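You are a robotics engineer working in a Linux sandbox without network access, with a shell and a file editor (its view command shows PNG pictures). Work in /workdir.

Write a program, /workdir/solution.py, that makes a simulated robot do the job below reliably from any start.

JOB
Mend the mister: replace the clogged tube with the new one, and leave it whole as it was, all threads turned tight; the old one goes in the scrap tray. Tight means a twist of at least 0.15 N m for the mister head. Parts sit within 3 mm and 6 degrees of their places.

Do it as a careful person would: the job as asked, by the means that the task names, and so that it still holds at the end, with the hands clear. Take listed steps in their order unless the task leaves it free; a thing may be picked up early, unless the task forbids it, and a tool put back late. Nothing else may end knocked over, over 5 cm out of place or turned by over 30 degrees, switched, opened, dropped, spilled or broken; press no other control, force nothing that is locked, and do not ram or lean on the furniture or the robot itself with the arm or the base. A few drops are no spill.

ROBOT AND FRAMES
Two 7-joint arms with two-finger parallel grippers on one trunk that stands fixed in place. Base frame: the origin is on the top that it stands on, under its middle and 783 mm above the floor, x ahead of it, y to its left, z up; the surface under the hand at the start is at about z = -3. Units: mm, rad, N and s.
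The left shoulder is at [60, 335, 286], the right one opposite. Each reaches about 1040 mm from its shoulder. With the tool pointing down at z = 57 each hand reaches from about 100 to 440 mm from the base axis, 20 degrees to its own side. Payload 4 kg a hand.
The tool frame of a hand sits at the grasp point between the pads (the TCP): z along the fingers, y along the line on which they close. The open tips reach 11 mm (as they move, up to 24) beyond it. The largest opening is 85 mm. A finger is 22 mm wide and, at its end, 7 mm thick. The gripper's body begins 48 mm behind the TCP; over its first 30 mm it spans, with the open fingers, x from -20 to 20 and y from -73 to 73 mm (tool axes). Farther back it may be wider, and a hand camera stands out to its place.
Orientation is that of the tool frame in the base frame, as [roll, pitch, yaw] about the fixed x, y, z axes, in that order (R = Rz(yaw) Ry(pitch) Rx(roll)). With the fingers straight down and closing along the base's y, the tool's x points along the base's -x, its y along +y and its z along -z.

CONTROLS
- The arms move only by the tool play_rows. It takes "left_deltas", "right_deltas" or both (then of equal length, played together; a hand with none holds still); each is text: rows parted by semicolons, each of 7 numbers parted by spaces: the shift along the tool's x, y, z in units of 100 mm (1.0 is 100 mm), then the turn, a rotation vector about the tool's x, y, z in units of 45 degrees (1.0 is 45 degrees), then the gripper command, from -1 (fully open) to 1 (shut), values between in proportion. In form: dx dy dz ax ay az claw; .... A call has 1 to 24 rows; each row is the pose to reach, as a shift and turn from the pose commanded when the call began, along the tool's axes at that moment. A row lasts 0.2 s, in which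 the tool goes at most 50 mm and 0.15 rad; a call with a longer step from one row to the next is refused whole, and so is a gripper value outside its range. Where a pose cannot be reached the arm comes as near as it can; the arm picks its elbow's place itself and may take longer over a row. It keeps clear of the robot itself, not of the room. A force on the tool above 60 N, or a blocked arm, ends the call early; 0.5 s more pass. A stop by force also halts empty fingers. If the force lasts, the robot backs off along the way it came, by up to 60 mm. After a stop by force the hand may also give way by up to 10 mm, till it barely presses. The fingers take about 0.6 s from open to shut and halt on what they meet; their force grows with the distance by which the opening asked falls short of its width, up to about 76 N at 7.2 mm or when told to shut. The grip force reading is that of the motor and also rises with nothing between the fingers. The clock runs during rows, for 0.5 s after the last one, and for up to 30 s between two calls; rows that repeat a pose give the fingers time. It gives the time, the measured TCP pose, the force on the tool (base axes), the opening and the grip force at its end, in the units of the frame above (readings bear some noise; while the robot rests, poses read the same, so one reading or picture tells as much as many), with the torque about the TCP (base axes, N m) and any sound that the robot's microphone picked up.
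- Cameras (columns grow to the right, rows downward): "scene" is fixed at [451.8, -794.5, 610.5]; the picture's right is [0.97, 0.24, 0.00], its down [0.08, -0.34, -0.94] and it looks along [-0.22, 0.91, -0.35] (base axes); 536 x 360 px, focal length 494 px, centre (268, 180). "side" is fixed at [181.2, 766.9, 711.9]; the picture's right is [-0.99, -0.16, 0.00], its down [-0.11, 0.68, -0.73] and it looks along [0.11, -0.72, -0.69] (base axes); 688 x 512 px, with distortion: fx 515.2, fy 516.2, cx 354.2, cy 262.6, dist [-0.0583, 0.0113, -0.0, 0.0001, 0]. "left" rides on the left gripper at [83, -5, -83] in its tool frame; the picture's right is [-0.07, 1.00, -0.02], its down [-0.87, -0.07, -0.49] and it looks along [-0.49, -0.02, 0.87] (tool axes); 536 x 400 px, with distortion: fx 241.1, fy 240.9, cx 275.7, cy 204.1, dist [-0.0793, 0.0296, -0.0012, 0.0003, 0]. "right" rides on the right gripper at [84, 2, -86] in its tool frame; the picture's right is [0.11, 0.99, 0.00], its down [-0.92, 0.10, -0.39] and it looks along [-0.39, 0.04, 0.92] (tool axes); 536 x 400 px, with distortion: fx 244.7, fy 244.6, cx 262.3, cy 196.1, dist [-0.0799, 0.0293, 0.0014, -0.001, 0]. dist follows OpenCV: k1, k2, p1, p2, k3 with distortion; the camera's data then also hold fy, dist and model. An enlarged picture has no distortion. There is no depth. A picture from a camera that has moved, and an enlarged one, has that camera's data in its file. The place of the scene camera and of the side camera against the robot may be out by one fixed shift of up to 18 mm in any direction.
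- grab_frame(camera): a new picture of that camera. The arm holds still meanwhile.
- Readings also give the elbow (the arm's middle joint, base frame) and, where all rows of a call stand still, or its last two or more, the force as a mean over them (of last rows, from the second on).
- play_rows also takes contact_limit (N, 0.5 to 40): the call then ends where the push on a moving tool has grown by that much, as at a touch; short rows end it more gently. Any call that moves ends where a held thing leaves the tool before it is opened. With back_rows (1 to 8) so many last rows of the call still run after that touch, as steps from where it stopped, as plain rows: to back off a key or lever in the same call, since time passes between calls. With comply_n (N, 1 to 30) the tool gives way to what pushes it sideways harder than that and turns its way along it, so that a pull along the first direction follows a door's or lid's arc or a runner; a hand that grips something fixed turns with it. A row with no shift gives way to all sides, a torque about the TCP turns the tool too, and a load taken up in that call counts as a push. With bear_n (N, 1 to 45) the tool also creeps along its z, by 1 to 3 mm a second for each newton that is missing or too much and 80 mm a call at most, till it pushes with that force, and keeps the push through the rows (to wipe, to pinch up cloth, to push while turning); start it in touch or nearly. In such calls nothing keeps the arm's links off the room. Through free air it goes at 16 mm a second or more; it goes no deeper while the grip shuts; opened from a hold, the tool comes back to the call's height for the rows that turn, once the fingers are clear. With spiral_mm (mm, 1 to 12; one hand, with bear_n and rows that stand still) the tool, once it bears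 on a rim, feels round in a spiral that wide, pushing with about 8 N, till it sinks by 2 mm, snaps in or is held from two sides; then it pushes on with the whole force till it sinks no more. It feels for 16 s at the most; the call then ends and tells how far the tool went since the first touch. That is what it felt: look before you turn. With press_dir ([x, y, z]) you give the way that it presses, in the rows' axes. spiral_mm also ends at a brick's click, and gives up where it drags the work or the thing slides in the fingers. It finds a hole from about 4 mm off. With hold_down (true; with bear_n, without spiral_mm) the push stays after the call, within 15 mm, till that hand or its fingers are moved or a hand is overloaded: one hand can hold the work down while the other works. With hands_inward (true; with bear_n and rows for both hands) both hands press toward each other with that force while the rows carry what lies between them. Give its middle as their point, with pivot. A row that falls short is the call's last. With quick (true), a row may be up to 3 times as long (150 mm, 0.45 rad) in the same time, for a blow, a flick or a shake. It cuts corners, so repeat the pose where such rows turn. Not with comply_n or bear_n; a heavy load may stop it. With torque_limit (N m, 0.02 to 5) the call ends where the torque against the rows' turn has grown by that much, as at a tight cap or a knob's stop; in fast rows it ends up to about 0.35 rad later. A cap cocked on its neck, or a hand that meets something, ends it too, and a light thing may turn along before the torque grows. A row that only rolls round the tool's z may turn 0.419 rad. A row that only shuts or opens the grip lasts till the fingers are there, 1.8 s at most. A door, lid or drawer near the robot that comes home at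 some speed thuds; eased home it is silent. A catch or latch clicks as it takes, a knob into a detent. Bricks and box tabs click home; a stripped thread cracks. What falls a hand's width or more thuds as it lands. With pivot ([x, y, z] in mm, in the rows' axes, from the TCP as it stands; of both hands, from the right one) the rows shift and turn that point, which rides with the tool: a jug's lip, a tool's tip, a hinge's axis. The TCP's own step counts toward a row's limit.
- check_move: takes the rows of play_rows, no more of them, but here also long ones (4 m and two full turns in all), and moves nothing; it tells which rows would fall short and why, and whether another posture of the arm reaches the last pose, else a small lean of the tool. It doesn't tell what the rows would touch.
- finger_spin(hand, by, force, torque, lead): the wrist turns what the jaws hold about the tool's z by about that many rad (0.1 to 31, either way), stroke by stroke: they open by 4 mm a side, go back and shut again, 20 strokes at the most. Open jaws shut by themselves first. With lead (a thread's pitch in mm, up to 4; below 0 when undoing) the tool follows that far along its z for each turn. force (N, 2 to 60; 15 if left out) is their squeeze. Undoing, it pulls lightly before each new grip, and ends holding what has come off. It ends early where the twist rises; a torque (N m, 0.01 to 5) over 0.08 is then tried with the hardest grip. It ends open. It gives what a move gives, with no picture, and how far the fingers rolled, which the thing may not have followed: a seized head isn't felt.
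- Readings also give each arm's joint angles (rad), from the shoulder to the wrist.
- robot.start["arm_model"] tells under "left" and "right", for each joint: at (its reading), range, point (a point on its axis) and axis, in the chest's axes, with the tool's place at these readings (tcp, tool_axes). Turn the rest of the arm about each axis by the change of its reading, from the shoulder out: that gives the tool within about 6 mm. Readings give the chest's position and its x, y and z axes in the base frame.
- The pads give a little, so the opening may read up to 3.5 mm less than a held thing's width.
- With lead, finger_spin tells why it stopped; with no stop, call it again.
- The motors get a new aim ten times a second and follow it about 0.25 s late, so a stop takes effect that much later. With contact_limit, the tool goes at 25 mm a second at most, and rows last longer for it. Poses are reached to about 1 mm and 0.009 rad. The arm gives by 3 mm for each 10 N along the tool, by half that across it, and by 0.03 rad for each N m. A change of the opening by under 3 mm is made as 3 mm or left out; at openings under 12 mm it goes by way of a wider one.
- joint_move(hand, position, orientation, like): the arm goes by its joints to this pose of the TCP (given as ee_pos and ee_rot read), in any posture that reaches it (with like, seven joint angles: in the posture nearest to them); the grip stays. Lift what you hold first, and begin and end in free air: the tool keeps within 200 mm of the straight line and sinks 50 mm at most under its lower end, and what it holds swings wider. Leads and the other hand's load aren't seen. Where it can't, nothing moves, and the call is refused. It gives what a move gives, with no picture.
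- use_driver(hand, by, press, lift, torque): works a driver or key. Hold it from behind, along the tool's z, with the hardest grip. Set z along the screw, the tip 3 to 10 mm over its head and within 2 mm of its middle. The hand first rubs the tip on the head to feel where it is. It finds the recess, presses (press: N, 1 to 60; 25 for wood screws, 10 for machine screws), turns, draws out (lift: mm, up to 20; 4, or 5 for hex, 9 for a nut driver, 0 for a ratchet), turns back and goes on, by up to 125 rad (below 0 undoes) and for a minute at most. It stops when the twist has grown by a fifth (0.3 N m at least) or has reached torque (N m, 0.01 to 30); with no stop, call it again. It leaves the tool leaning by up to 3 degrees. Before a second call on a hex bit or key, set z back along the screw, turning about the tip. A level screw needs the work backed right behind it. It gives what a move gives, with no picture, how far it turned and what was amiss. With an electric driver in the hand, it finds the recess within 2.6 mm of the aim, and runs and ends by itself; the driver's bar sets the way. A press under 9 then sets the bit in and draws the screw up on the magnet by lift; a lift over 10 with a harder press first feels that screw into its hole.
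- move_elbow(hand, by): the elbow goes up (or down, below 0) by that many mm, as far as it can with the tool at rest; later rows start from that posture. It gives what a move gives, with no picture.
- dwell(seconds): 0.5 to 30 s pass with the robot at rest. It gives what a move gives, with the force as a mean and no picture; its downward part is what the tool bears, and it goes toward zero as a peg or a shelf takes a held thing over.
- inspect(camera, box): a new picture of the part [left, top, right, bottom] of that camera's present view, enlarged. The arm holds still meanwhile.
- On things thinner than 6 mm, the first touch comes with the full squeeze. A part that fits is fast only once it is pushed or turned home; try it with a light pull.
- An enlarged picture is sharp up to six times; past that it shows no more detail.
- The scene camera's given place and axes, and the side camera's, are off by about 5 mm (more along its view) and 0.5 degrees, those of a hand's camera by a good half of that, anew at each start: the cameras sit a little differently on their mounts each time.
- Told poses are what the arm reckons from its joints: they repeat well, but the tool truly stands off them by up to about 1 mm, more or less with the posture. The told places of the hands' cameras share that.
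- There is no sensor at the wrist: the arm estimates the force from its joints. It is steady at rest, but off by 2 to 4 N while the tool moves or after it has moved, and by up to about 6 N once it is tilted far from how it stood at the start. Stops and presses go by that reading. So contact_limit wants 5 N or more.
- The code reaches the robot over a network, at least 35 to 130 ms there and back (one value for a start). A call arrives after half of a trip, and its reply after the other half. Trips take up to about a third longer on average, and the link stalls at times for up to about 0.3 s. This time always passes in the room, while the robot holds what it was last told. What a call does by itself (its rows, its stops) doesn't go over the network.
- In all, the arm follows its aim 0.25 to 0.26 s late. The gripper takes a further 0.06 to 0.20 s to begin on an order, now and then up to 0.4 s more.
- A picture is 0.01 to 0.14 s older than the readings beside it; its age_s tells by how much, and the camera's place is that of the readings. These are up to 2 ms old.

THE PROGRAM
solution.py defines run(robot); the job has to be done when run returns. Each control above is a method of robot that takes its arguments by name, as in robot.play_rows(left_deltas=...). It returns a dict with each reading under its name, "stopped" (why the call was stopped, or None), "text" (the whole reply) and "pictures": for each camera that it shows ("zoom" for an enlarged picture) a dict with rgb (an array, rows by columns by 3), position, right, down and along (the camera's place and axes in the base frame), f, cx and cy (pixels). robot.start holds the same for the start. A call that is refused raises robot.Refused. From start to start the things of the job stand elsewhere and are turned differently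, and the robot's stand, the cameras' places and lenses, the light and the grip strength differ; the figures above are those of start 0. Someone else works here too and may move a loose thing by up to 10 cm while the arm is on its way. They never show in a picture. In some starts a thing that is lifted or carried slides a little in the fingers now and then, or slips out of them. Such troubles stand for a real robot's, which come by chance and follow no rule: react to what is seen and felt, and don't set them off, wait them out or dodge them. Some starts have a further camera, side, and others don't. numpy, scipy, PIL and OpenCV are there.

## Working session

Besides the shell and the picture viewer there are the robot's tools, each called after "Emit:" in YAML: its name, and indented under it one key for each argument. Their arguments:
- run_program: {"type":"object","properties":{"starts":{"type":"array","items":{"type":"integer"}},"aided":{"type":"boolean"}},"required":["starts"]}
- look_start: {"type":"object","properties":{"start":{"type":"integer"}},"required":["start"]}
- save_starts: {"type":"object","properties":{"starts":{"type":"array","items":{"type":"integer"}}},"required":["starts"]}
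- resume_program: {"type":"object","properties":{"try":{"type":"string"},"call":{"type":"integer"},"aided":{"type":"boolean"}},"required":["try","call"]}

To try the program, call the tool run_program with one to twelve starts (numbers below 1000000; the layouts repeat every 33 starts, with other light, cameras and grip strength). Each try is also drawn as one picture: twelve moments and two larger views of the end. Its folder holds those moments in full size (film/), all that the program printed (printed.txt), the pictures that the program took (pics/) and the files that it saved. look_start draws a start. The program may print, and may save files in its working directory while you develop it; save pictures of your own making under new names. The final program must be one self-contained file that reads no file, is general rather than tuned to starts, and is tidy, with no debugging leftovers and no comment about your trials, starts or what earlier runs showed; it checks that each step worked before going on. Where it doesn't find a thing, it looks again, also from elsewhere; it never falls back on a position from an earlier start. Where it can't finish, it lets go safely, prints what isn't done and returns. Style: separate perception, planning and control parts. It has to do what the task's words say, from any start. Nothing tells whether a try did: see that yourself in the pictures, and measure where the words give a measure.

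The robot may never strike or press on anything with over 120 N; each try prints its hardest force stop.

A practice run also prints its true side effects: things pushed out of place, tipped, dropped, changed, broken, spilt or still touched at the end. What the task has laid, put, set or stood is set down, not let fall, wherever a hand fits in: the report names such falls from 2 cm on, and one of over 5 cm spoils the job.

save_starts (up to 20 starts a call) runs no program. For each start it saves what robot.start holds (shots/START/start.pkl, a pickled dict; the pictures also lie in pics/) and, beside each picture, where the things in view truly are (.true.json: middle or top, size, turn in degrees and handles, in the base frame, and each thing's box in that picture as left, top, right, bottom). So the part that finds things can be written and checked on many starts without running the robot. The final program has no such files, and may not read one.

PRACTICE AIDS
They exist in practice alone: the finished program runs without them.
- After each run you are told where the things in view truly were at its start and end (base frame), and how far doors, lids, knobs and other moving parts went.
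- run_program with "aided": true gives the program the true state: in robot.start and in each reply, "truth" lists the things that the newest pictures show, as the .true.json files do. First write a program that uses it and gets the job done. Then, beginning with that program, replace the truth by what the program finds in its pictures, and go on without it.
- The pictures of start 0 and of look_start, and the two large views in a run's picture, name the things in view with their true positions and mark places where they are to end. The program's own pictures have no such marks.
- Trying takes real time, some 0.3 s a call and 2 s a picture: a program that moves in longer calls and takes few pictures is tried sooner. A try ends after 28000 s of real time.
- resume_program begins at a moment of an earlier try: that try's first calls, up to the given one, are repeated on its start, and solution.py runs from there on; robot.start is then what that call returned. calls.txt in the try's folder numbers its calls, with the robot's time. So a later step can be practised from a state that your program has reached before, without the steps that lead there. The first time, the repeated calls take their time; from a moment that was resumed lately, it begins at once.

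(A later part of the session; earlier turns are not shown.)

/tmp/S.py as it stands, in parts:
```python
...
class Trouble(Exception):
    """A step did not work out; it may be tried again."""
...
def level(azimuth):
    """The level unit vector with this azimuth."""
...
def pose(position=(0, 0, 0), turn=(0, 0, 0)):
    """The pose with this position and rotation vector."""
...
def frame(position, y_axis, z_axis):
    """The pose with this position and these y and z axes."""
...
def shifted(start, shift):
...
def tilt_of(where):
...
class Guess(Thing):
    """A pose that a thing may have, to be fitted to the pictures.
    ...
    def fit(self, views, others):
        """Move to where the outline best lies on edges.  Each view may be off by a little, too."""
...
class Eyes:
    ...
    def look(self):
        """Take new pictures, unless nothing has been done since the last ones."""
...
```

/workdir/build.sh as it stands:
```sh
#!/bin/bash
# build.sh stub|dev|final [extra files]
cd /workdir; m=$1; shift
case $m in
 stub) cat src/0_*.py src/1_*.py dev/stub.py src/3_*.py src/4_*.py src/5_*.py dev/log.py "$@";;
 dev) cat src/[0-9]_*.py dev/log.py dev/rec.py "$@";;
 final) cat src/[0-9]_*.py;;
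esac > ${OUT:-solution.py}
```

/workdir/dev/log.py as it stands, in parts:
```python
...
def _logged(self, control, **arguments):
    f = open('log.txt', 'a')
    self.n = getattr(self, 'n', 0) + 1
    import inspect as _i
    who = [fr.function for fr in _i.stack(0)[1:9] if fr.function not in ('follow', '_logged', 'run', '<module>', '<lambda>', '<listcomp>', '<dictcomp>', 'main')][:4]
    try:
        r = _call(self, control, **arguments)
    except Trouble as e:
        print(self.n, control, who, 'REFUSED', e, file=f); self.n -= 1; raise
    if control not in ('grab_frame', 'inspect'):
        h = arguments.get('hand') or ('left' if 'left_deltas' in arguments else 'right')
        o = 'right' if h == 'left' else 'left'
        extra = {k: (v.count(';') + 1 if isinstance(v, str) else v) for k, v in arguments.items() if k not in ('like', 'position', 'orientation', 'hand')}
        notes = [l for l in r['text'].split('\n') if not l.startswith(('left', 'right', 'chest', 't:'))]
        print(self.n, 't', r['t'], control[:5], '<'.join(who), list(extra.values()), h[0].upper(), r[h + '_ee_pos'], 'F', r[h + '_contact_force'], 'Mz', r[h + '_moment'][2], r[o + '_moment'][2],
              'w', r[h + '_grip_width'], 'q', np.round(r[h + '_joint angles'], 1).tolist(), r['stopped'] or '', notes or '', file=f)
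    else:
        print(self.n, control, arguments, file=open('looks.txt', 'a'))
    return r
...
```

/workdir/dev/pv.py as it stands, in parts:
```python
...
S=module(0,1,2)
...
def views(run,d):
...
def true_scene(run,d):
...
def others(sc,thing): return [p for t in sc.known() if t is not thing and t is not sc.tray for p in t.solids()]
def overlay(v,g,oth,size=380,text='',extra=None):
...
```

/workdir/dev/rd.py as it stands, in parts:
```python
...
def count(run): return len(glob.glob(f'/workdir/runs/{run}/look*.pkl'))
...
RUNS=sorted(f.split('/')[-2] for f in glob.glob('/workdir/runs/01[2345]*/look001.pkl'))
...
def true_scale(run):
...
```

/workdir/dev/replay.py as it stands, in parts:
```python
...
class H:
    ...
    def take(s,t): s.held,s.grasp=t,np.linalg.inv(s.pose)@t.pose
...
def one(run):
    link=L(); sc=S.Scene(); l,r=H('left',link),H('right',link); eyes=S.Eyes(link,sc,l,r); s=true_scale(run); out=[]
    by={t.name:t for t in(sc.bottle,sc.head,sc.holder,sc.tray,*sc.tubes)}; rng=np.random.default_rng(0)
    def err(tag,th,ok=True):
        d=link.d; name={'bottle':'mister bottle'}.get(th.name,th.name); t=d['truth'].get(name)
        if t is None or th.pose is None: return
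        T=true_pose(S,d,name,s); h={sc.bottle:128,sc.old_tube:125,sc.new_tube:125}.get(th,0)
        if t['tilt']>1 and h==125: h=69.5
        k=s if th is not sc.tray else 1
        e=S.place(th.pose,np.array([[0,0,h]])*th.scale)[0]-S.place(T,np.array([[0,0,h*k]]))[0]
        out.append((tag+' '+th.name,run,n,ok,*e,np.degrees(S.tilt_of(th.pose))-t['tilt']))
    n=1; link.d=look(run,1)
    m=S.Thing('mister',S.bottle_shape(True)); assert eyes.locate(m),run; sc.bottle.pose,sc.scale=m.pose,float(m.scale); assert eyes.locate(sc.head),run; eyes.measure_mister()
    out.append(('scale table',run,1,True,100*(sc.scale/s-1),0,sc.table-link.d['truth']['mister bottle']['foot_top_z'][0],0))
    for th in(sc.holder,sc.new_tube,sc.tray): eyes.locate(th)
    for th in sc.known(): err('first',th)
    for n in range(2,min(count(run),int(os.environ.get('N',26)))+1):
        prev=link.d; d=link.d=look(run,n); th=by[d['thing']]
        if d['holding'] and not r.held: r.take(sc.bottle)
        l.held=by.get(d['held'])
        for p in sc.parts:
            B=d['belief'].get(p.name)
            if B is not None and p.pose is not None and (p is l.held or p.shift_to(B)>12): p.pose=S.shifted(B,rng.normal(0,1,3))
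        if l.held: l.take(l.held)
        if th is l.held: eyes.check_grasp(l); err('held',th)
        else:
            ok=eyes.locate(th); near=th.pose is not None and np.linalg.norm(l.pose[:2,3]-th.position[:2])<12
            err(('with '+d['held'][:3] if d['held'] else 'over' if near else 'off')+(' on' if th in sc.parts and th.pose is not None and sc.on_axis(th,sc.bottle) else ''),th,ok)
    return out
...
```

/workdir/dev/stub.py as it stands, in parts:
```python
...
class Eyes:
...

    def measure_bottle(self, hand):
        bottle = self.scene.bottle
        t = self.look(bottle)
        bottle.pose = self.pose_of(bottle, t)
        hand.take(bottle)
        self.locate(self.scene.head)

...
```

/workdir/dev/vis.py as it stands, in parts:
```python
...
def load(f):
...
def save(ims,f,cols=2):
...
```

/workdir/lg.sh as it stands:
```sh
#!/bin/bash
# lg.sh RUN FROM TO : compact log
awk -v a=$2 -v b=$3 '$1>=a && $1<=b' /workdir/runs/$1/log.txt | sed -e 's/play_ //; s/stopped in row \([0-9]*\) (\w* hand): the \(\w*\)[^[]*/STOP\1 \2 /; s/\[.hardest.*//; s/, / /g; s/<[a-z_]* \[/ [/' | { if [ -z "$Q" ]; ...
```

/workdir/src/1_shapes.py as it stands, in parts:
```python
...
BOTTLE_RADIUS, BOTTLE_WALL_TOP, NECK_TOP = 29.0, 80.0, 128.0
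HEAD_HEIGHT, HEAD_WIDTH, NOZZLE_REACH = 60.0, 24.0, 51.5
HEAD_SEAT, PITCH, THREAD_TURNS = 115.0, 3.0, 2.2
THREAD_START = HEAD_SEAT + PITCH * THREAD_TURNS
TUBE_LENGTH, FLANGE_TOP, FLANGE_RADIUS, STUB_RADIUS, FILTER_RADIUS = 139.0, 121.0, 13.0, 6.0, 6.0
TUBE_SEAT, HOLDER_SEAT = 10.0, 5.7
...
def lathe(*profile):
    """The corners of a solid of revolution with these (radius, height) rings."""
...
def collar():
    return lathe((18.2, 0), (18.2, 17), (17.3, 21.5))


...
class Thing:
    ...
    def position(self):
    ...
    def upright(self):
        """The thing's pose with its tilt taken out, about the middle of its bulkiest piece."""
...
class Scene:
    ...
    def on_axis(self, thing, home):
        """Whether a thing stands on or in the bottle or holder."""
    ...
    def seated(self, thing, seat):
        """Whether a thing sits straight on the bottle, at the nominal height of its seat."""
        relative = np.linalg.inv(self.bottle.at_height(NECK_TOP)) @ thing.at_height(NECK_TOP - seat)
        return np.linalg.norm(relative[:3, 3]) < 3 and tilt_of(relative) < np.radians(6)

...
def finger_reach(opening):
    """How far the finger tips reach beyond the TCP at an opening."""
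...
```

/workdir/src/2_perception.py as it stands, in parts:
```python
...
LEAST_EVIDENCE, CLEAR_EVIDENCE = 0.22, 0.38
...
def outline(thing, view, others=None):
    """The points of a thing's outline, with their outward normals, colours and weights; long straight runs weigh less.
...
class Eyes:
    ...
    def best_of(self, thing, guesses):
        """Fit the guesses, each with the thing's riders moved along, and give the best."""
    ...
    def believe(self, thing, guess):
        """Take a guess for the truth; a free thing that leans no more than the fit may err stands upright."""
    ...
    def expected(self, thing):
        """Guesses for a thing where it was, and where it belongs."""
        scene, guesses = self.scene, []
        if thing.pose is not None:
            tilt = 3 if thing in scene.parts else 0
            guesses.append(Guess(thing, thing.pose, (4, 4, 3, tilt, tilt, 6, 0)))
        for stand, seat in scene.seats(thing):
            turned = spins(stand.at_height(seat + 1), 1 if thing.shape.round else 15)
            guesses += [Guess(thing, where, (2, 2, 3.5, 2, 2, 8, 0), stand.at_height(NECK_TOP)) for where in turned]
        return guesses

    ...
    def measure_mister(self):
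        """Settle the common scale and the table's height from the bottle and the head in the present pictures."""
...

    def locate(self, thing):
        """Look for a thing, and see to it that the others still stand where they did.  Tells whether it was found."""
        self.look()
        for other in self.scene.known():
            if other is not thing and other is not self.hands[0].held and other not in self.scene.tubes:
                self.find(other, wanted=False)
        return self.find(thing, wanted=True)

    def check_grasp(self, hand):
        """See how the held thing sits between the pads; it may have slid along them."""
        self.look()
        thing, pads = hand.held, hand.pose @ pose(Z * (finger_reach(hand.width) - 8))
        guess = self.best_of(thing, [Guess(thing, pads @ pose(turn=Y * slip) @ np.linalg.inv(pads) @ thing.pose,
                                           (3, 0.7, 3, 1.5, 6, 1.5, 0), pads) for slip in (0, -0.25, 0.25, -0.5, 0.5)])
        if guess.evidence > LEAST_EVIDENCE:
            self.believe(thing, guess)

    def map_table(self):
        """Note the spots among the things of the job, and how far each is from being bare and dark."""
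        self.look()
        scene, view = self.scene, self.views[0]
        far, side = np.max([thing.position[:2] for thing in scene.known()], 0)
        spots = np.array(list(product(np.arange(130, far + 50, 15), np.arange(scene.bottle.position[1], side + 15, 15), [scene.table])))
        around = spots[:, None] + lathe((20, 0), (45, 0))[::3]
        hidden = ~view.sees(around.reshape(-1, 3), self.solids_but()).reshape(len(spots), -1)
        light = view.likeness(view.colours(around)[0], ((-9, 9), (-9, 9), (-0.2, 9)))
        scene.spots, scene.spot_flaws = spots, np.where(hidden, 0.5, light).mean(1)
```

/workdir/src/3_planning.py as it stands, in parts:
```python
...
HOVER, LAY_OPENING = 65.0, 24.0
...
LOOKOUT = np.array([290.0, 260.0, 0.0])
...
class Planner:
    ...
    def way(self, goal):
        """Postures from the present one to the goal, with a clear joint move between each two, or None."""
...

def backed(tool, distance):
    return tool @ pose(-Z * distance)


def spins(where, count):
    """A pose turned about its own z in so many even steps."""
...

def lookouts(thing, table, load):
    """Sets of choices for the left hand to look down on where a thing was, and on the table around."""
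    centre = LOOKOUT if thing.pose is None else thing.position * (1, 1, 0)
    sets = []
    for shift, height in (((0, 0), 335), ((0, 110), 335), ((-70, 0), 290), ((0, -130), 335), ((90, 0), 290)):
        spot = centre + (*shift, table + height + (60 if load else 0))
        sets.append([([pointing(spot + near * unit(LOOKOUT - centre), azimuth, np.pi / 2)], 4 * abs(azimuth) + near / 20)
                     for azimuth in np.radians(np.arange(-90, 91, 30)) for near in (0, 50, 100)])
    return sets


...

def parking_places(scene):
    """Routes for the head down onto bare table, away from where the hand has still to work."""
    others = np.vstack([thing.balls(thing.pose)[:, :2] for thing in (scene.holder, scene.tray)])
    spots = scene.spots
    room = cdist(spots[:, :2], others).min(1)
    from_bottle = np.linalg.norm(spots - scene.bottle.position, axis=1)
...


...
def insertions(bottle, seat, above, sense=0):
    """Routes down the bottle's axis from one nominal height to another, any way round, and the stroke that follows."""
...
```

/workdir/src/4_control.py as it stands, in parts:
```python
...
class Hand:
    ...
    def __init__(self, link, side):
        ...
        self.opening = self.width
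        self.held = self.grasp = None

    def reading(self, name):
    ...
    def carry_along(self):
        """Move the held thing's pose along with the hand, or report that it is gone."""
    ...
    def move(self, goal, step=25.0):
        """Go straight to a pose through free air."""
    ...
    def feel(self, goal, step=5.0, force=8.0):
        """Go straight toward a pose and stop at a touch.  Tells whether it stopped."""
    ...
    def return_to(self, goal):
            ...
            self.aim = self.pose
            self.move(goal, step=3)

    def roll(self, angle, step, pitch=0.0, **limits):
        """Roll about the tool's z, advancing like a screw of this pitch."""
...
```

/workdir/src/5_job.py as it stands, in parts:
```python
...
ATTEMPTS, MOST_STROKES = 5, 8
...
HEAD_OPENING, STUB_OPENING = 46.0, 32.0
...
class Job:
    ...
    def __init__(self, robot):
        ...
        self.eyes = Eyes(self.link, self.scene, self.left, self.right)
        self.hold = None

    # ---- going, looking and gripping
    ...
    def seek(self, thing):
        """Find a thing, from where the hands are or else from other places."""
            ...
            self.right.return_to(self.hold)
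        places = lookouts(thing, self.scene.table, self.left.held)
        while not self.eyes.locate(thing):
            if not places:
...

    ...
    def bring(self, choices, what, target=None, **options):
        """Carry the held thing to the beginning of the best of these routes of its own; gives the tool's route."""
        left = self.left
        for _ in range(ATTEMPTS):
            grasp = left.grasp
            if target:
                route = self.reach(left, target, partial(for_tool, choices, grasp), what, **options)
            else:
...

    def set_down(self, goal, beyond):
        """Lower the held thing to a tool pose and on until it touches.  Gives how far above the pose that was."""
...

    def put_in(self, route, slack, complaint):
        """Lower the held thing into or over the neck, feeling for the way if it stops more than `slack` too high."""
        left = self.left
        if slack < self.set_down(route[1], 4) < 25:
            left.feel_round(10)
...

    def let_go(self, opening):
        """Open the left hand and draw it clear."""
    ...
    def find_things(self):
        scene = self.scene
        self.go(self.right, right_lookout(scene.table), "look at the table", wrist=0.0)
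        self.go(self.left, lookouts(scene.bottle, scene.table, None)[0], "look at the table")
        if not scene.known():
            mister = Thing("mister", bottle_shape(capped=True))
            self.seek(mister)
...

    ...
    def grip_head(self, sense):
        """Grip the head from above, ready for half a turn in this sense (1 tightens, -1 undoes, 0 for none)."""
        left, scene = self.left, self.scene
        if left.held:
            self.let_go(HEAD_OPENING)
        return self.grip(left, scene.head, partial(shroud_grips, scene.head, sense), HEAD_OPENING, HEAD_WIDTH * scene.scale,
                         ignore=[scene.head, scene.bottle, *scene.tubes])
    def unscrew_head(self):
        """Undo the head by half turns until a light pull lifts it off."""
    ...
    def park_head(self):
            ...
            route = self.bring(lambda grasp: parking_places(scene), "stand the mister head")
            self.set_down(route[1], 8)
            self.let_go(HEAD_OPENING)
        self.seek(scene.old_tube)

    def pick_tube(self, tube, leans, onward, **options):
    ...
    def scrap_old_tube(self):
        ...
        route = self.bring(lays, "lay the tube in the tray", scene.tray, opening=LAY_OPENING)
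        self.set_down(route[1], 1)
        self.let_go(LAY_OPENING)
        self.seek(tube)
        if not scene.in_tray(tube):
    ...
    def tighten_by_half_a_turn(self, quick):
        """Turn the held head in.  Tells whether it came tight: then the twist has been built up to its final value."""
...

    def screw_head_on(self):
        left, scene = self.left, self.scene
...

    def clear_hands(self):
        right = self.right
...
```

```bash
cd /workdir && time python dev/replay.py 2>&1 | tail -24
```

```text
scale table                19 miss 0 mean [0.2 0.  0.8 0. ] sd [0.4 0.  1.5 0. ] worst ('014_start12', 1) [-0.4  0.   4.7  0. ]
first bottle               19 miss 0 mean [-0.1 -0.2  1.3  0. ] sd [0.6 0.8 1.3 0. ] worst ('014_start12', 1) [-1.  -0.7  4.6  0. ]
first tube holder          19 miss 0 mean [-0.4  0.1  0.7  0. ] sd [0.8 1.  1.5 0. ] worst ('014_start12', 1) [-0.6 -2.3  3.7  0. ]
first scrap tray           18 miss 0 mean [-0.6  0.6  0.9  0. ] sd [1.3 1.4 1.6 0. ] worst ('013_start11', 1) [ 3.1 -2.4  2.6  0. ]
first mister head          19 miss 0 mean [-0.4  0.   0.3  0. ] sd [0.8 0.6 0.9 0. ] worst ('013_start4', 1) [-1.5  1.  -2.3  0. ]
first new tube             19 miss 0 mean [-0.2 -0.   1.1  0. ] sd [0.8 0.9 1.1 0. ] worst ('014_start12', 1) [-0.4 -2.4  3.6  0. ]
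off bottle                 36 miss 0 mean [-0.2 -0.1  0.2  0. ] sd [0.5 0.8 1.1 0. ] worst ('014_start22', 5) [-0.7  2.3 -3.9  0. ]
over on mister head        63 miss 0 mean [ 0.  -0.1  0.6 -0.3] sd [0.6 0.7 0.6 0.4] worst ('012_start3', 11) [-0.3 -1.5  1.2  0. ]
held mister head           51 miss 0 mean [-0.  -0.3  0.6  0.9] sd [0.8 1.  0.7 1.2] worst ('014_start16', 21) [ 0.7 -3.1  1.7  2. ]
off on clogged tube        36 miss 0 mean [-0.1 -0.3  0.4 -0.6] sd [0.7 0.7 0.6 0.6] worst ('013_start10', 7) [ 0.6 -2.4  0.4 -2. ]
with clo scrap tray        18 miss 0 mean [-0.6  0.4  0.8  0. ] sd [0.9 1.1 1.9 0. ] worst ('013_start11', 8) [ 1.3 -1.   3.6  0. ]
held clogged tube          18 miss 0 mean [-0.5  0.   0.  -0.2] sd [0.7 0.4 0.8 0.3] worst ('013_start4', 9) [-2.  -0.2 -0.7  0. ]
off clogged tube           24 miss 0 mean [-0.4  0.3  1.3 -1.7] sd [1.1 1.8 3.8 2.1] worst ('013_start7', 10) [-3.  -2.7 10.5 -6.2]
over new tube              14 miss 0 mean [-0.2 -0.2  0.7  0. ] sd [0.6 0.7 0.8 0. ] worst ('013_start1', 11) [-0.8  1.3  1.8  0. ]
held new tube              21 miss 0 mean [-0.3  0.4  1.3  0.7] sd [0.9 0.8 0.8 0.6] worst ('013_start10', 12) [-1.   1.   2.9  1.9]
over on new tube           16 miss 0 mean [-0.2 -0.4  0.5 -0.4] sd [0.7 0.7 0.5 0.5] worst ('013_start11', 13) [ 0.7 -1.1  2.  -1. ]
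over mister head           17 miss 0 mean [-0.3 -0.3 -0.1 -0.5] sd [1.3 1.2 1.2 0.5] worst ('013_start3', 19) [ 4.4  3.6  3.8 -0.1]
off mister head            1 miss 0 mean [ 4.   3.9  3.9 -0.1] sd [0. 0. 0. 0.] worst ('013_start3', 18) [ 4.   3.9  3.9 -0.1]
with new bottle            8 miss 0 mean [-0.1  0.5  0.  -0.2] sd [0.7 0.9 0.6 0.4] worst ('015_start14', 15) [-1.2  1.7 -0.9  0. ]
with mis bottle            15 miss 0 mean [-0.2  0.1 -0.9 -0.5] sd [0.7 0.7 0.8 0.6] worst ('015_start14', 19) [-1.2  1.4 -2.1  0. ]
off scrap tray             1 miss 0 mean [1.  2.  0.1 0. ] sd [0. 0. 0. 0.] worst ('014_start22', 3) [1.  2.  0.1 0. ]
off new tube               2 miss 0 mean [0.6 0.3 0.8 0. ] sd [0.5 0.  0.3 0. ] worst ('014_start5', 11) [1.1 0.2 1.2 0. ]
off on new tube            2 miss 0 mean [ 0.7 -0.1  0.9  0. ] sd [0.2 0.1 0.3 0. ] worst ('014_start5', 14) [ 0.5 -0.   1.2  0. ]
off on mister head         2 miss 0 mean [-0.8 -0.8  0.9  0. ] sd [0.3 0.2 0.2 0. ] worst ('015_start3', 3) [-0.5 -1.   1.1  0. ]
real	4m11.981s
user	7m51.750s
sys	0m18.834s
```

```bash
cd /workdir && cat > /tmp/a4.py <<'E'
import sys; sys.path.insert(0,'/workdir/dev')
from pv import *
ims=[]
for run,n,a in(('013_start3',19,'head'),('015_start14',19,'bottle'),('014_start12',1,'bottle'),('014_start16',21,'head')):
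    d=look(run,n); sc=true_scene(run,d); V=views(run,d); th=getattr(sc,a); oth=others(sc,th)
    g=S.Guess(th,th.pose,(4,4,3,0,0,6,0)).fit(V,oth); print(run,g.position-th.position,g.evidence)
    ims.append(np.vstack([overlay(v,th,oth,size=330,text=f'{run} {n} truth') for v in V]))
save(np.hstack(ims),'/tmp/v.png') if False else cv2.imwrite('/tmp/v.png',np.hstack(ims)[...,::-1])
E
python /tmp/a4.py
```

```text
013_start3 [2.6 2.3 2.8] 0.2860569025247988
015_start14 [-1.2  1.3 -2. ] 0.4978588056915165
014_start12 [-0.8 -0.   2. ] 0.5676695602937878
014_start16 [-1.7  2.9  0.1] 0.3568777210225666
```

View /tmp/v.png

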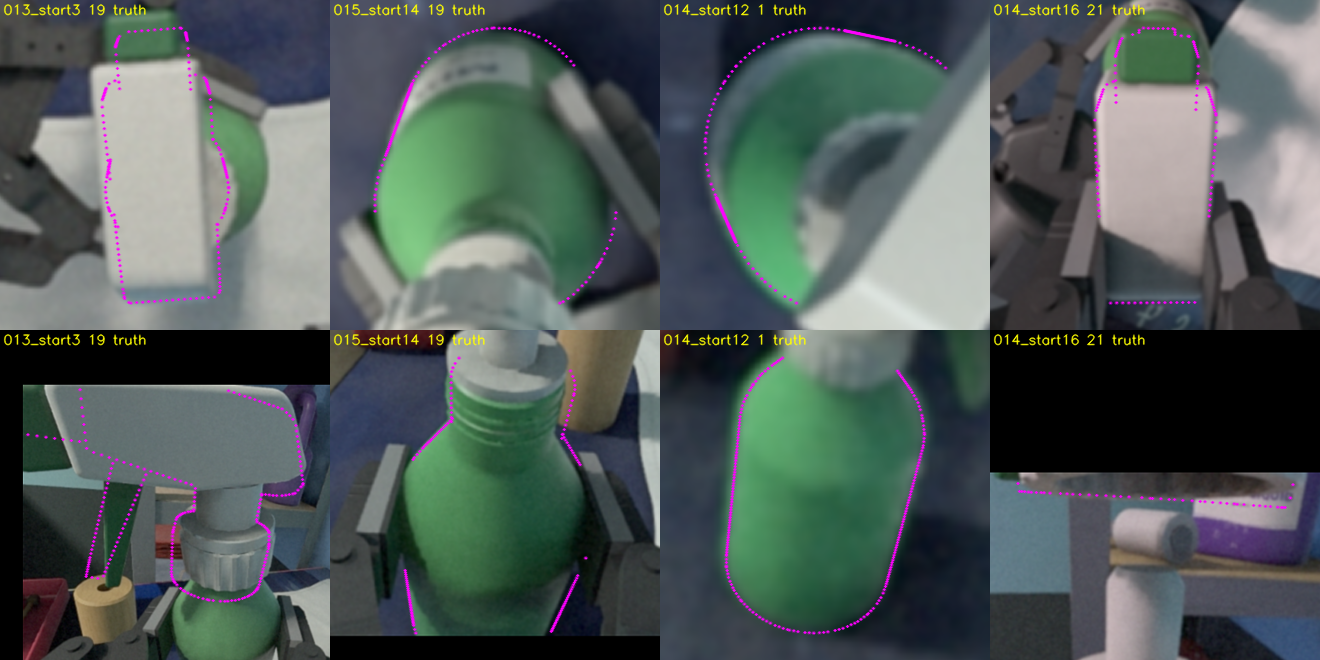

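```bash
cd /workdir && python - <<'E'
p='src/2_perception.py'; s=open(p).read()
a=s.index("        thing, pads = hand.held, hand.pose @ pose(Z"); b=s.index("    def map_table(self):")
s=s[:a]+'''        thing, pads = hand.held, hand.pose @ pose(Z * (finger_reach(hand.width) - 8))
        steady = self.best_of(thing, [Guess(thing, thing.pose, (2.5, 0.7, 2.5, 0.8, 1, 0.8, 0), pads)])
        swung = self.best_of(thing, [Guess(thing, pads @ pose(turn=Y * slip) @ np.linalg.inv(pads) @ thing.pose,
                                           (4, 0.7, 4, 1.5, 6, 1.5, 0), pads) for slip in (0, -0.25, 0.25, -0.5, 0.5)])
        guess = swung if swung.evidence > steady.evidence + 0.05 else steady
        if guess.evidence > LEAST_EVIDENCE:
            self.believe(thing, guess)

'''+s[b:]
open(p,'w').write(s)
p='dev/replay.py'; s=open(p).read()
s=s.replace("        if th is l.held: eyes","        if th is sc.bottle and l.held is sc.head: th=sc.new_tube\n        if th is l.held: eyes")
s=s.replace("if t['tilt']>1 and h==125: h=69.5","if t['tilt']>1 and h==125: h=69.5\n        if t['tilt']>1 and th is sc.head: h=30")
open(p,'w').write(s)
E
time python dev/replay.py 2>&1 | grep -E "^(held|with)"; for r in runs/01[345]_*; do echo $r $(grep -c "tighten_by" $r/log.txt) $(grep -c feel_round $r/log.txt); done | tr '\n' ';'
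```

```text
held mister head           51 miss 0 mean [-0.4 -0.2  0.5 -0.1] sd [0.7 0.7 0.6 1. ] worst ('013_start1', 5) [1.2 1.9 0.2 1. ]
with clo scrap tray        18 miss 0 mean [-0.6  0.4  0.8  0. ] sd [0.9 1.1 1.9 0. ] worst ('013_start11', 8) [ 1.3 -1.   3.6  0. ]
held clogged tube          18 miss 0 mean [-0.5  0.   0.1 -0.2] sd [0.6 0.4 0.7 0.4] worst ('012_start0', 9) [-0.8 -0.2  1.7 -0.2]
held new tube              21 miss 0 mean [-0.2  0.1  1.2  0.5] sd [0.8 0.8 0.7 0.4] worst ('013_start10', 16) [ 0.3  1.1  2.5 -0.3]
with new bottle            8 miss 0 mean [-0.1  0.5  0.  -0.2] sd [0.7 0.9 0.6 0.4] worst ('015_start14', 15) [-1.2  1.7 -0.9  0. ]
with mis on new tube       15 miss 0 mean [-0.1 -0.3  0.6 -0.5] sd [0.8 0.6 0.5 0.6] worst ('014_start3', 23) [ 0.9 -1.   1.4  0. ]
runs/013_start1 0 0;runs/013_start10 0 0;runs/013_start11 0 0;runs/013_start3 0 0;runs/013_start4 0 0;runs/013_start7 0 0;runs/013_start8 0 0;runs/013_start9 0 0;runs/014_start12 27 0;runs/014_start14 23 1;runs/014_start16 38 2;runs/014_start22 10 0;runs/014_start3 23 0;runs/014_start5 10 0;runs/015_start14 23 5;runs/015_start3 10 1;
real	4m20.352s
user	8m12.915s
sys	0m18.301s
```

```bash
cd /workdir && cat > /tmp/a5.py <<'E'
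import sys; sys.path.insert(0,'/workdir/dev')
from rd import *
for run in RUNS:
    s=true_scale(run); row=[]
    for n in range(1,count(run)+1):
        d=pickle.load(open(f'/workdir/runs/{run}/look{n:03d}.pkl','rb')); t=d['truth']
        if 'mister head' in t and 'mister bottle' in t:
            h=t['mister head']; z=(h['centre'][2]-30*s-(t['mister bottle']['centre'][2]-64*s))/s
            e='%d@%.0f'%(h['yaw'],z)
            if not row or row[-1]!=e: row.append(e)
    print(run,row[0],'...',' '.join(row[-6:]))
E
python /tmp/a5.py; W=170 ./lg.sh 015_start3 149 204 | grep -v "settle\|set_opening\|travel"
```

```text
012_start0 -5@116 ... -5@116 -6@116 1@41 1@-1
012_start2 89@117 ... 89@117 -90@43 -91@-2
012_start3 16@117 ... 16@117 17@117 119@121 122@122 120@122 119@122
013_start1 -141@116 ... -142@116 -135@46 -135@-5 -135@-3 -60@156 169@115
013_start10 -13@117 ... -90@-2 -90@-3 -90@0 -76@159 -75@160 -87@115
013_start11 180@115 ... 90@45 87@-2 87@-0 60@157 60@158 -169@115
013_start3 16@117 ... 0@46 -3@0 -3@1 120@159 -51@117 10@111
013_start4 -161@114 ... -180@-5 -180@-1 -30@155 -30@156 -30@155 -30@156
013_start7 -77@117 ... 0@-6 0@-4 0@-2 60@156 60@158 60@159
013_start8 -149@115 ... 135@45 127@-6 127@-4 127@-2 75@156 -108@115
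013_start9 -15@117 ... -14@117 -90@43 -90@-2 -90@-0 -60@158 -124@114
014_start12 152@115 ... 135@-5 30@159 -158@114 -60@157 -60@165 -58@115
014_start14 58@117 ... 0@47 0@-4 0@-2 -60@161 -60@158 -91@116
014_start16 -123@115 ... -60@156 -60@158 -121@115 30@160 30@162 -32@115
014_start22 71@117 ... 71@117 45@46 47@-4 75@160 -13@115
014_start3 16@117 ... 168@117 -2@116 -124@115 0@150 0@163 -105@116
014_start5 -100@115 ... 90@45 89@-7 89@-5 60@161 60@160 -43@115
015_start14 58@117 ... 45@117 -136@118 44@120 -136@121 37@155 38@155
015_start3 16@117 ... -8@157 172@121 -9@119 172@117 -8@116 -113@115
151 t 294.4 _keeping<feel<set_down [7 8.0] L [340.5 191.3 182.2] F [0.5 1.1 3.4] Mz 0.17 0.44 w 23.7 q7 -0.3  
152 t 295.7 _keeping<feel<set_down [9 6] L [340.8 191.4 182.1] F [-0.3 0.9 1.2] Mz 0.19 0.44 w 23.7 q7 -0.3 STOP4 force ["stopped in row 4 (left hand): the force on the t
153 t 299.5 _keeping<feel_round<put_in [3 10 5 [0.001999998666666902 0.013592207845560821 0.9999056214919567]] L [342.1 193.2 176.4] F [-0.4 0.5 1.5] Mz 0.11 0.32 w 23.7 
154 t 304.8 _keeping<roll<tighten_by_half_a_turn [24 0.35] L [341.5 193.4 175.0] F [-0.8 -0.7 0.6] Mz 0.22 0.22 w 23.7 q7 2.8  
156 t 307.6 _keeping<move<let_go [3] L [341.8 193.3 240.2] F [0.5 -0.9 -0.9] Mz -0.08 0.33 w 46.1 q7 2.8  
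163 t 323.6 _keeping<feel<grip [14 8.0] L [342.5 192.0 174.1] F [0.6 -1.2 -1.0] Mz 0.12 0.31 w 46.1 q7 -0.2  
165 t 330.6 _keeping<roll<tighten_by_half_a_turn [24 0.35] L [342.0 193.4 173.5] F [-1.2 1.3 2.9] Mz 0.04 0.45 w 23.7 q7 2.8  
167 t 334.2 _keeping<move<let_go [3] L [342.6 192.7 238.2] F [1.9 -0.5 -0.3] Mz 0.05 0.48 w 46.1 q7 2.8  
173 t 349.2 _keeping<feel<grip [13 8.0] L [341.8 193.8 172.8] F [2.1 -1.1 -2.0] Mz 0.22 0.48 w 46.1 q7 -0.2  
175 t 356.2 _keeping<roll<tighten_by_half_a_turn [24 0.35] L [341.6 193.8 171.3] F [-1.6 2.7 -0.5] Mz 0.07 0.18 w 23.7 q7 2.8  
177 t 358.9 _keeping<move<let_go [3] L [342.4 194.0 236.4] F [-0.2 -1.3 0.8] Mz 0.23 0.48 w 46.1 q7 2.8  
183 t 374.2 _keeping<feel<grip [13 8.0] L [341.8 193.3 171.4] F [0.6 -0.6 1.3] Mz 0.19 0.47 w 46.1 q7 -0.2  
185 t 381.5 _keeping<roll<tighten_by_half_a_turn [24 0.35] L [341.5 194.0 171.3] F [1.5 1.3 -0.2] Mz -0.08 0.4 w 23.7 q7 0.8  
186 t 388.1 _keeping<roll<tighten_by_half_a_turn [24 0.35] L [341.1 193.8 170.7] F [1.1 -0.4 1.4] Mz 0.06 0.34 w 23.7 q7 1.8  
187 t 395.9 _keeping<roll<tighten_by_half_a_turn [24 0.35] L [341.1 194.0 170.3] F [-1.0 0.0 0.1] Mz 0.0 0.31 w 23.7 q7 2.8  
189 t 398.4 _keeping<move<let_go [3] L [341.3 193.8 235.3] F [0.4 -1.4 -2.1] Mz -0.14 0.4 w 46.1 q7 2.8  
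195 t 413.7 _keeping<feel<grip [13 8.0] L [342.1 194.2 169.9] F [0.7 -1.1 0.6] Mz 0.15 0.39 w 46.1 q7 -0.2  
197 t 420.6 _keeping<roll<tighten_by_half_a_turn [24 0.35] L [341.9 194.0 169.8] F [0.6 0.4 -2.2] Mz 0.23 0.35 w 23.7 q7 0.8  
198 t 425.2 _keeping<roll<tighten_by_half_a_turn [24 0.35] L [342.5 193.7 169.6] F [-1.7 0.0 1.0] Mz 0.01 0.33 w 23.7 q7 1.5 STOP21 torque ['stopped in row 21 (left hand)
199 t 426.2 _keeping<roll<tighten_by_half_a_turn [2] L [342.7 194.1 169.5] F [0.6 -1.1 0.7] Mz 0.52 0.03 w 23.7 q7 1.6  
200 t 427.2 _keeping<roll<tighten_by_half_a_turn [2] L [342.4 193.7 169.5] F [2.5 0.2 0.2] Mz 0.75 -0.18 w 23.7 q7 1.6  
202 t 429.8 _keeping<move<let_go [3] L [343.0 194.7 234.9] F [-0.3 -1.1 -1.5] Mz -0.08 0.37 w 46.1 q7 1.6  
203 t 430.5 _keeping<move<return_to [1] R [338.0 183.7 73.0] F [3.2 -2.2 0.2] Mz 0.5 -0.05 w 54.7 q7 0.2  
```

```bash
cd /workdir && python - <<'E'
def edit(p,*pairs):
    s=open(p).read()
    for a,b in pairs:
        assert s.count(a)==1,(p,a)
        s=s.replace(a,b)
    open(p,'w').write(s)
def between(p,a,b,new):
    s=open(p).read(); i=s.index(a); j=s.index(b,i); open(p,'w').write(s[:i]+new+s[j:])
open('dev/ed.py','w').write('''def edit(p,*pairs):
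    s=open(p).read()
    for a,b in pairs:
        assert s.count(a)==1,(p,a,s.count(a))
        s=s.replace(a,b)
    open(p,'w').write(s)
def between(p,a,b,new):
    s=open(p).read(); i=s.index(a); j=s.index(b,i); open(p,'w').write(s[:i]+new+s[j:])
''')
edit('src/1_shapes.py',
("return np.linalg.norm(relative[:3, 3]) < 3 and tilt_of(relative) < np.radians(6)","return np.hypot(*relative[:2, 3]) < 6 and relative[2, 3] < 2.7 and tilt_of(relative) < np.radians(6)"),
("HEAD_HEIGHT, HEAD_WIDTH, NOZZLE_REACH = 60.0, 24.0, 51.5\nHEAD_SEAT, PITCH, THREAD_TURNS = 115.0, 3.0, 2.2\nTHREAD_START = HEAD_SEAT + PITCH * THREAD_TURNS\n",
 "HEAD_HEIGHT, HEAD_WIDTH, NOZZLE_REACH, COLLAR_RADIUS = 60.0, 24.0, 51.5, 18.2\nHEAD_SEAT, THREAD_START, PITCH = 115.0, 122.0, 3.0\n"),
("lathe((18.2, 0), (18.2, 17), (17.3, 21.5))","lathe((COLLAR_RADIUS, 0), (COLLAR_RADIUS, 17), (17.3, 21.5))"))
edit('src/2_perception.py',
("guesses.append(Guess(thing, thing.pose, (4, 4, 3, tilt, tilt, 6, 0)))","guesses.append(Guess(thing, thing.pose, (4, 4, 0.3 if thing is self.hands[1].held else 3, tilt, tilt, 6, 0)))"),
("    def locate(self, thing):",'''    def align_bottle(self, tube):
        """Take the bottle's pose from a tube seated in it: that shows the height better than the bottle's own outline."""
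        if self.scene.on_axis(tube, self.scene.bottle):
            self.scene.bottle.pose = tube.upright() @ pose(-Z * TUBE_SEAT * tube.scale)
            self.hands[1].take(self.scene.bottle)

    def locate(self, thing):'''))
between('src/3_planning.py','def lookouts(','    sets = []','''def lookouts(position, table, load):
    """Sets of choices for the left hand to look down on a position, and on the table around."""
    centre = position * (1, 1, 0)
''')
edit('src/3_planning.py',("def parking_places(scene):",'''def collar_grips(head):
    """Routes that take a head that has fallen over by its collar, past the trigger, and lift it."""
    for side, lean in product(np.radians([90, 180, 270]), np.radians([65, 78, 90, 100, 110])):
        along = -level(side) * np.sin(lean) - Z * np.cos(lean)
        middle = Z * 11 * head.scale - along * (finger_reach(2 * COLLAR_RADIUS) - 8)
        for grip in spins(head.pose @ frame(middle, level(side + np.pi / 2), along), 2):
            if grip[2, 2] < -0.3:
                yield [backed(grip, HOVER), grip, shifted(grip, HOVER * Z)], 3 * lean


def parking_places(scene):'''))
edit('src/4_control.py',("                self.held = self.grasp = None\n                raise","                self.held = self.grasp = thing.pose = None\n                raise"))
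J='src/5_job.py'
edit(J,("        self.hold = None\n","        self.hold, self.jammed = None, False\n"),
("        places = lookouts(thing, self.scene.table, self.left.held)\n","        places = lookouts((self.left if thing.pose is None else thing).pose[:3, 3], self.scene.table, self.left.held)\n"),
("lookouts(scene.bottle, scene.table, None)[0]","lookouts(LOOKOUT, scene.table, None)[0]"),
('''            self.set_down(route[1], 8)
            self.let_go(HEAD_OPENING)
        self.seek(scene.old_tube)
''','''            scene.spot_flaws += np.linalg.norm(scene.spots[:, :2] - scene.head.position[:2], axis=1) < 50
            self.put_down(route, 10, HEAD_OPENING)
        self.seek(scene.old_tube)
        self.eyes.align_bottle(scene.old_tube)
'''),
('''        self.set_down(route[1], 1)
        self.let_go(LAY_OPENING)
''','''        self.put_down(route, 1, LAY_OPENING)
'''),
("    def set_down(self, goal, beyond):","    def lower(self, goal, beyond):"),
("        if slack < self.set_down(route[1], 4) < 25:","        if slack < self.lower(route[1], 4) < 25:"),
("    def put_in(self, route",'''    def put_down(self, route, beyond, opening):
        """Lower the held thing along its route and let it go, unless it meets something on the way."""
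        if self.lower(route[1], beyond) > 14:
            self.left.move(route[0])
            raise Trouble(f"something is in the way of the {self.left.held.name}")
        self.let_go(opening)

    def put_in(self, route'''))
between(J,"    def screw_head_on(self):","    def clear_hands(self):",'''    def put_head_on(self):
        """Set the head on the neck.  Tells whether the hand holds it over its axis, ready to turn it."""
        left, scene = self.left, self.scene
        head, bottle = scene.head, scene.bottle
        if not left.held and tilt_of(head.pose) < 0.6:
            left.move(self.grip_head(0)[0])
        elif not left.held:
            width = 2 * COLLAR_RADIUS * scene.scale
            left.move(self.grip(left, head, partial(collar_grips, head), width + 12, width, ignore=[head])[2])
        route = self.bring(lambda grasp: insertions(bottle, THREAD_START, TUBE_SEAT + TUBE_LENGTH + 10, on_tool_axis(grasp)),
                           "put the head on", bottle, ignore=[bottle, scene.new_tube])
        self.put_in(route, 3.6 * scene.scale, "the mister head does not go onto the neck")
        return on_tool_axis(left.grasp)

    def screw_head_on(self):
        left, scene = self.left, self.scene
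        if self.jammed:
            self.unscrew_head()
            self.jammed = False
        if not left.held:
            self.seek(scene.head)
        fresh = not scene.on_axis(scene.head, scene.bottle)
        ready = fresh and self.put_head_on()
        for count in range(MOST_STROKES):
            if count or not ready:
                self.grip_head(1)
            if self.tighten_by_half_a_turn(quick=fresh and count < 3):
                break
        else:
            raise Trouble("the mister head does not come tight")
        self.let_go(HEAD_OPENING)
        self.seek(scene.head)
        self.jammed = not scene.seated(scene.head, HEAD_SEAT)
        if self.jammed:
            raise Trouble("the mister head came tight before it was home")

''')
edit(J,('''        left, scene = self.left, self.scene
        try:
            if left.held:
''','''        left = self.left
        try:
            if left.held:
                left.feel(shifted(left.aim, (self.scene.table - left.height) * Z))
'''),
("        if left.held:\n            self.let_go(HEAD_OPENING)\n        return","        if left.held:\n            self.let_go(max(HEAD_OPENING, left.width + 12))\n        return"))
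edit('src/3_planning.py',("def backed(tool, distance):",'''def on_tool_axis(grasp):
    """Whether a thing in this grasp hangs straight under the tool, so that a roll turns it about its own axis."""
    return bool(np.hypot(*grasp[:2, 3]) < 2.5 and tilt_of(grasp) > np.pi - 0.04)


def backed(tool, distance):'''))
edit('dev/stub.py',("    def measure_bottle(self, hand):","    def measure_mister(self): self.locate(self.scene.bottle)\n    def align_bottle(self, tube): pass\n    def measure_bottle(self, hand):"),
("        scene = self.scene\n        t = self.look(thing)\n","        scene = self.scene\n        if thing.name == 'mister':\n            self.locate(scene.bottle); thing.pose, thing.scale = scene.bottle.pose, scene.scale; return True\n        t = self.look(thing)\n"))
edit('dev/replay.py',("        if th is sc.bottle and l.held is sc.head: th=sc.new_tube\n",""),
("ok=eyes.locate(th); near","first=th.pose is None; ok=eyes.locate(th)\n            if first and ok and th is sc.old_tube: eyes.align_bottle(th)\n            near"))
E
sed -n '/def hold_bottle/,/def unscrew_head/p' src/5_job.py; python dev/fake.py "range(0,33,3)"; time python dev/replay.py "[r for r in RUNS if r>'014']" 2>&1 | grep -E "^(held|with)"
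```

```text
    def hold_bottle(self):
        scene, bottle = self.scene, self.scene.bottle
        self.grip(self.right, bottle, partial(bottle_grips, bottle), FULL_OPENING, 2 * BOTTLE_RADIUS * scene.scale - 1.5,
                  ignore=[bottle, scene.head])
        self.hold = self.right.pose
        self.seek(scene.head)

    def grip_head(self, sense):
        """Grip the head from above, ready for half a turn in this sense (1 tightens, -1 undoes, 0 for none)."""
        left, scene = self.left, self.scene
        if left.held:
            self.let_go(max(HEAD_OPENING, left.width + 12))
        return self.grip(left, scene.head, partial(shroud_grips, scene.head, sense), HEAD_OPENING, HEAD_WIDTH * scene.scale,
                         ignore=[scene.head, scene.bottle, *scene.tubes])

    def unscrew_head(self):
11 runs 0 with trouble 0 failed
t [345. 365. 375. 382.]; cpu [6. 7. 9. 9.]; swings [12. 18. 20. 22.]; drop [16. 18. 25. 30.]; Counter({'[38,': 7, '[50,': 3, '[-38,': 1})
held mister head           22 miss 0 mean [-0.5 -0.3  0.6  0. ] sd [0.7 0.6 0.6 1.1] worst ('014_start16', 17) [ 1.5 -0.2  1.5 -3.9]
with clo scrap tray        8 miss 0 mean [-0.8  0.6  0.8  0. ] sd [0.5 1.2 2.3 0. ] worst ('014_start3', 8) [-0.5 -1.5  3.2  0. ]
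held clogged tube          8 miss 0 mean [-0.6 -0.   0.1 -0. ] sd [0.6 0.4 0.6 0.3] worst ('015_start3', 12) [ 0.8 -0.5  1.1  0.2]
with new bottle            8 miss 0 mean [-0.1  0.3  0.3 -0.2] sd [0.7 0.7 0.6 0.4] worst ('015_start14', 15) [-1.2  1.2 -0.2  0. ]
held new tube              8 miss 0 mean [-0.2  0.2  1.   0.6] sd [0.9 0.9 0.7 0.4] worst ('015_start14', 16) [-1.5  1.1  1.4  0.5]
with mis bottle            15 miss 0 mean [-0.3  0.3 -1.8 -0.5] sd [0.7 0.6 3.8 0.6] worst ('014_start12', 20) [-0.9  1.1 -9.6 -1. ]
real	1m28.767s
user	2m46.948s
sys	0m6.639s
```

```bash
cd /workdir && python - <<'E'
import sys; sys.path.insert(0,'dev')
from ed import *
edit('src/4_control.py',('''            self.move(goal, step=3)
''','''            self.move(goal, step=3)
        self.carry_along()
'''))
edit('dev/replay.py',("        l.held=by.get","        if r.held: sc.bottle.pose=r.pose@r.grasp\n        l.held=by.get"))
edit('dev/log.py',("('follow', '_logged',","('follow', '_logged', '_keeping',"))
E
./build.sh dev
```

```text
(no output)
```

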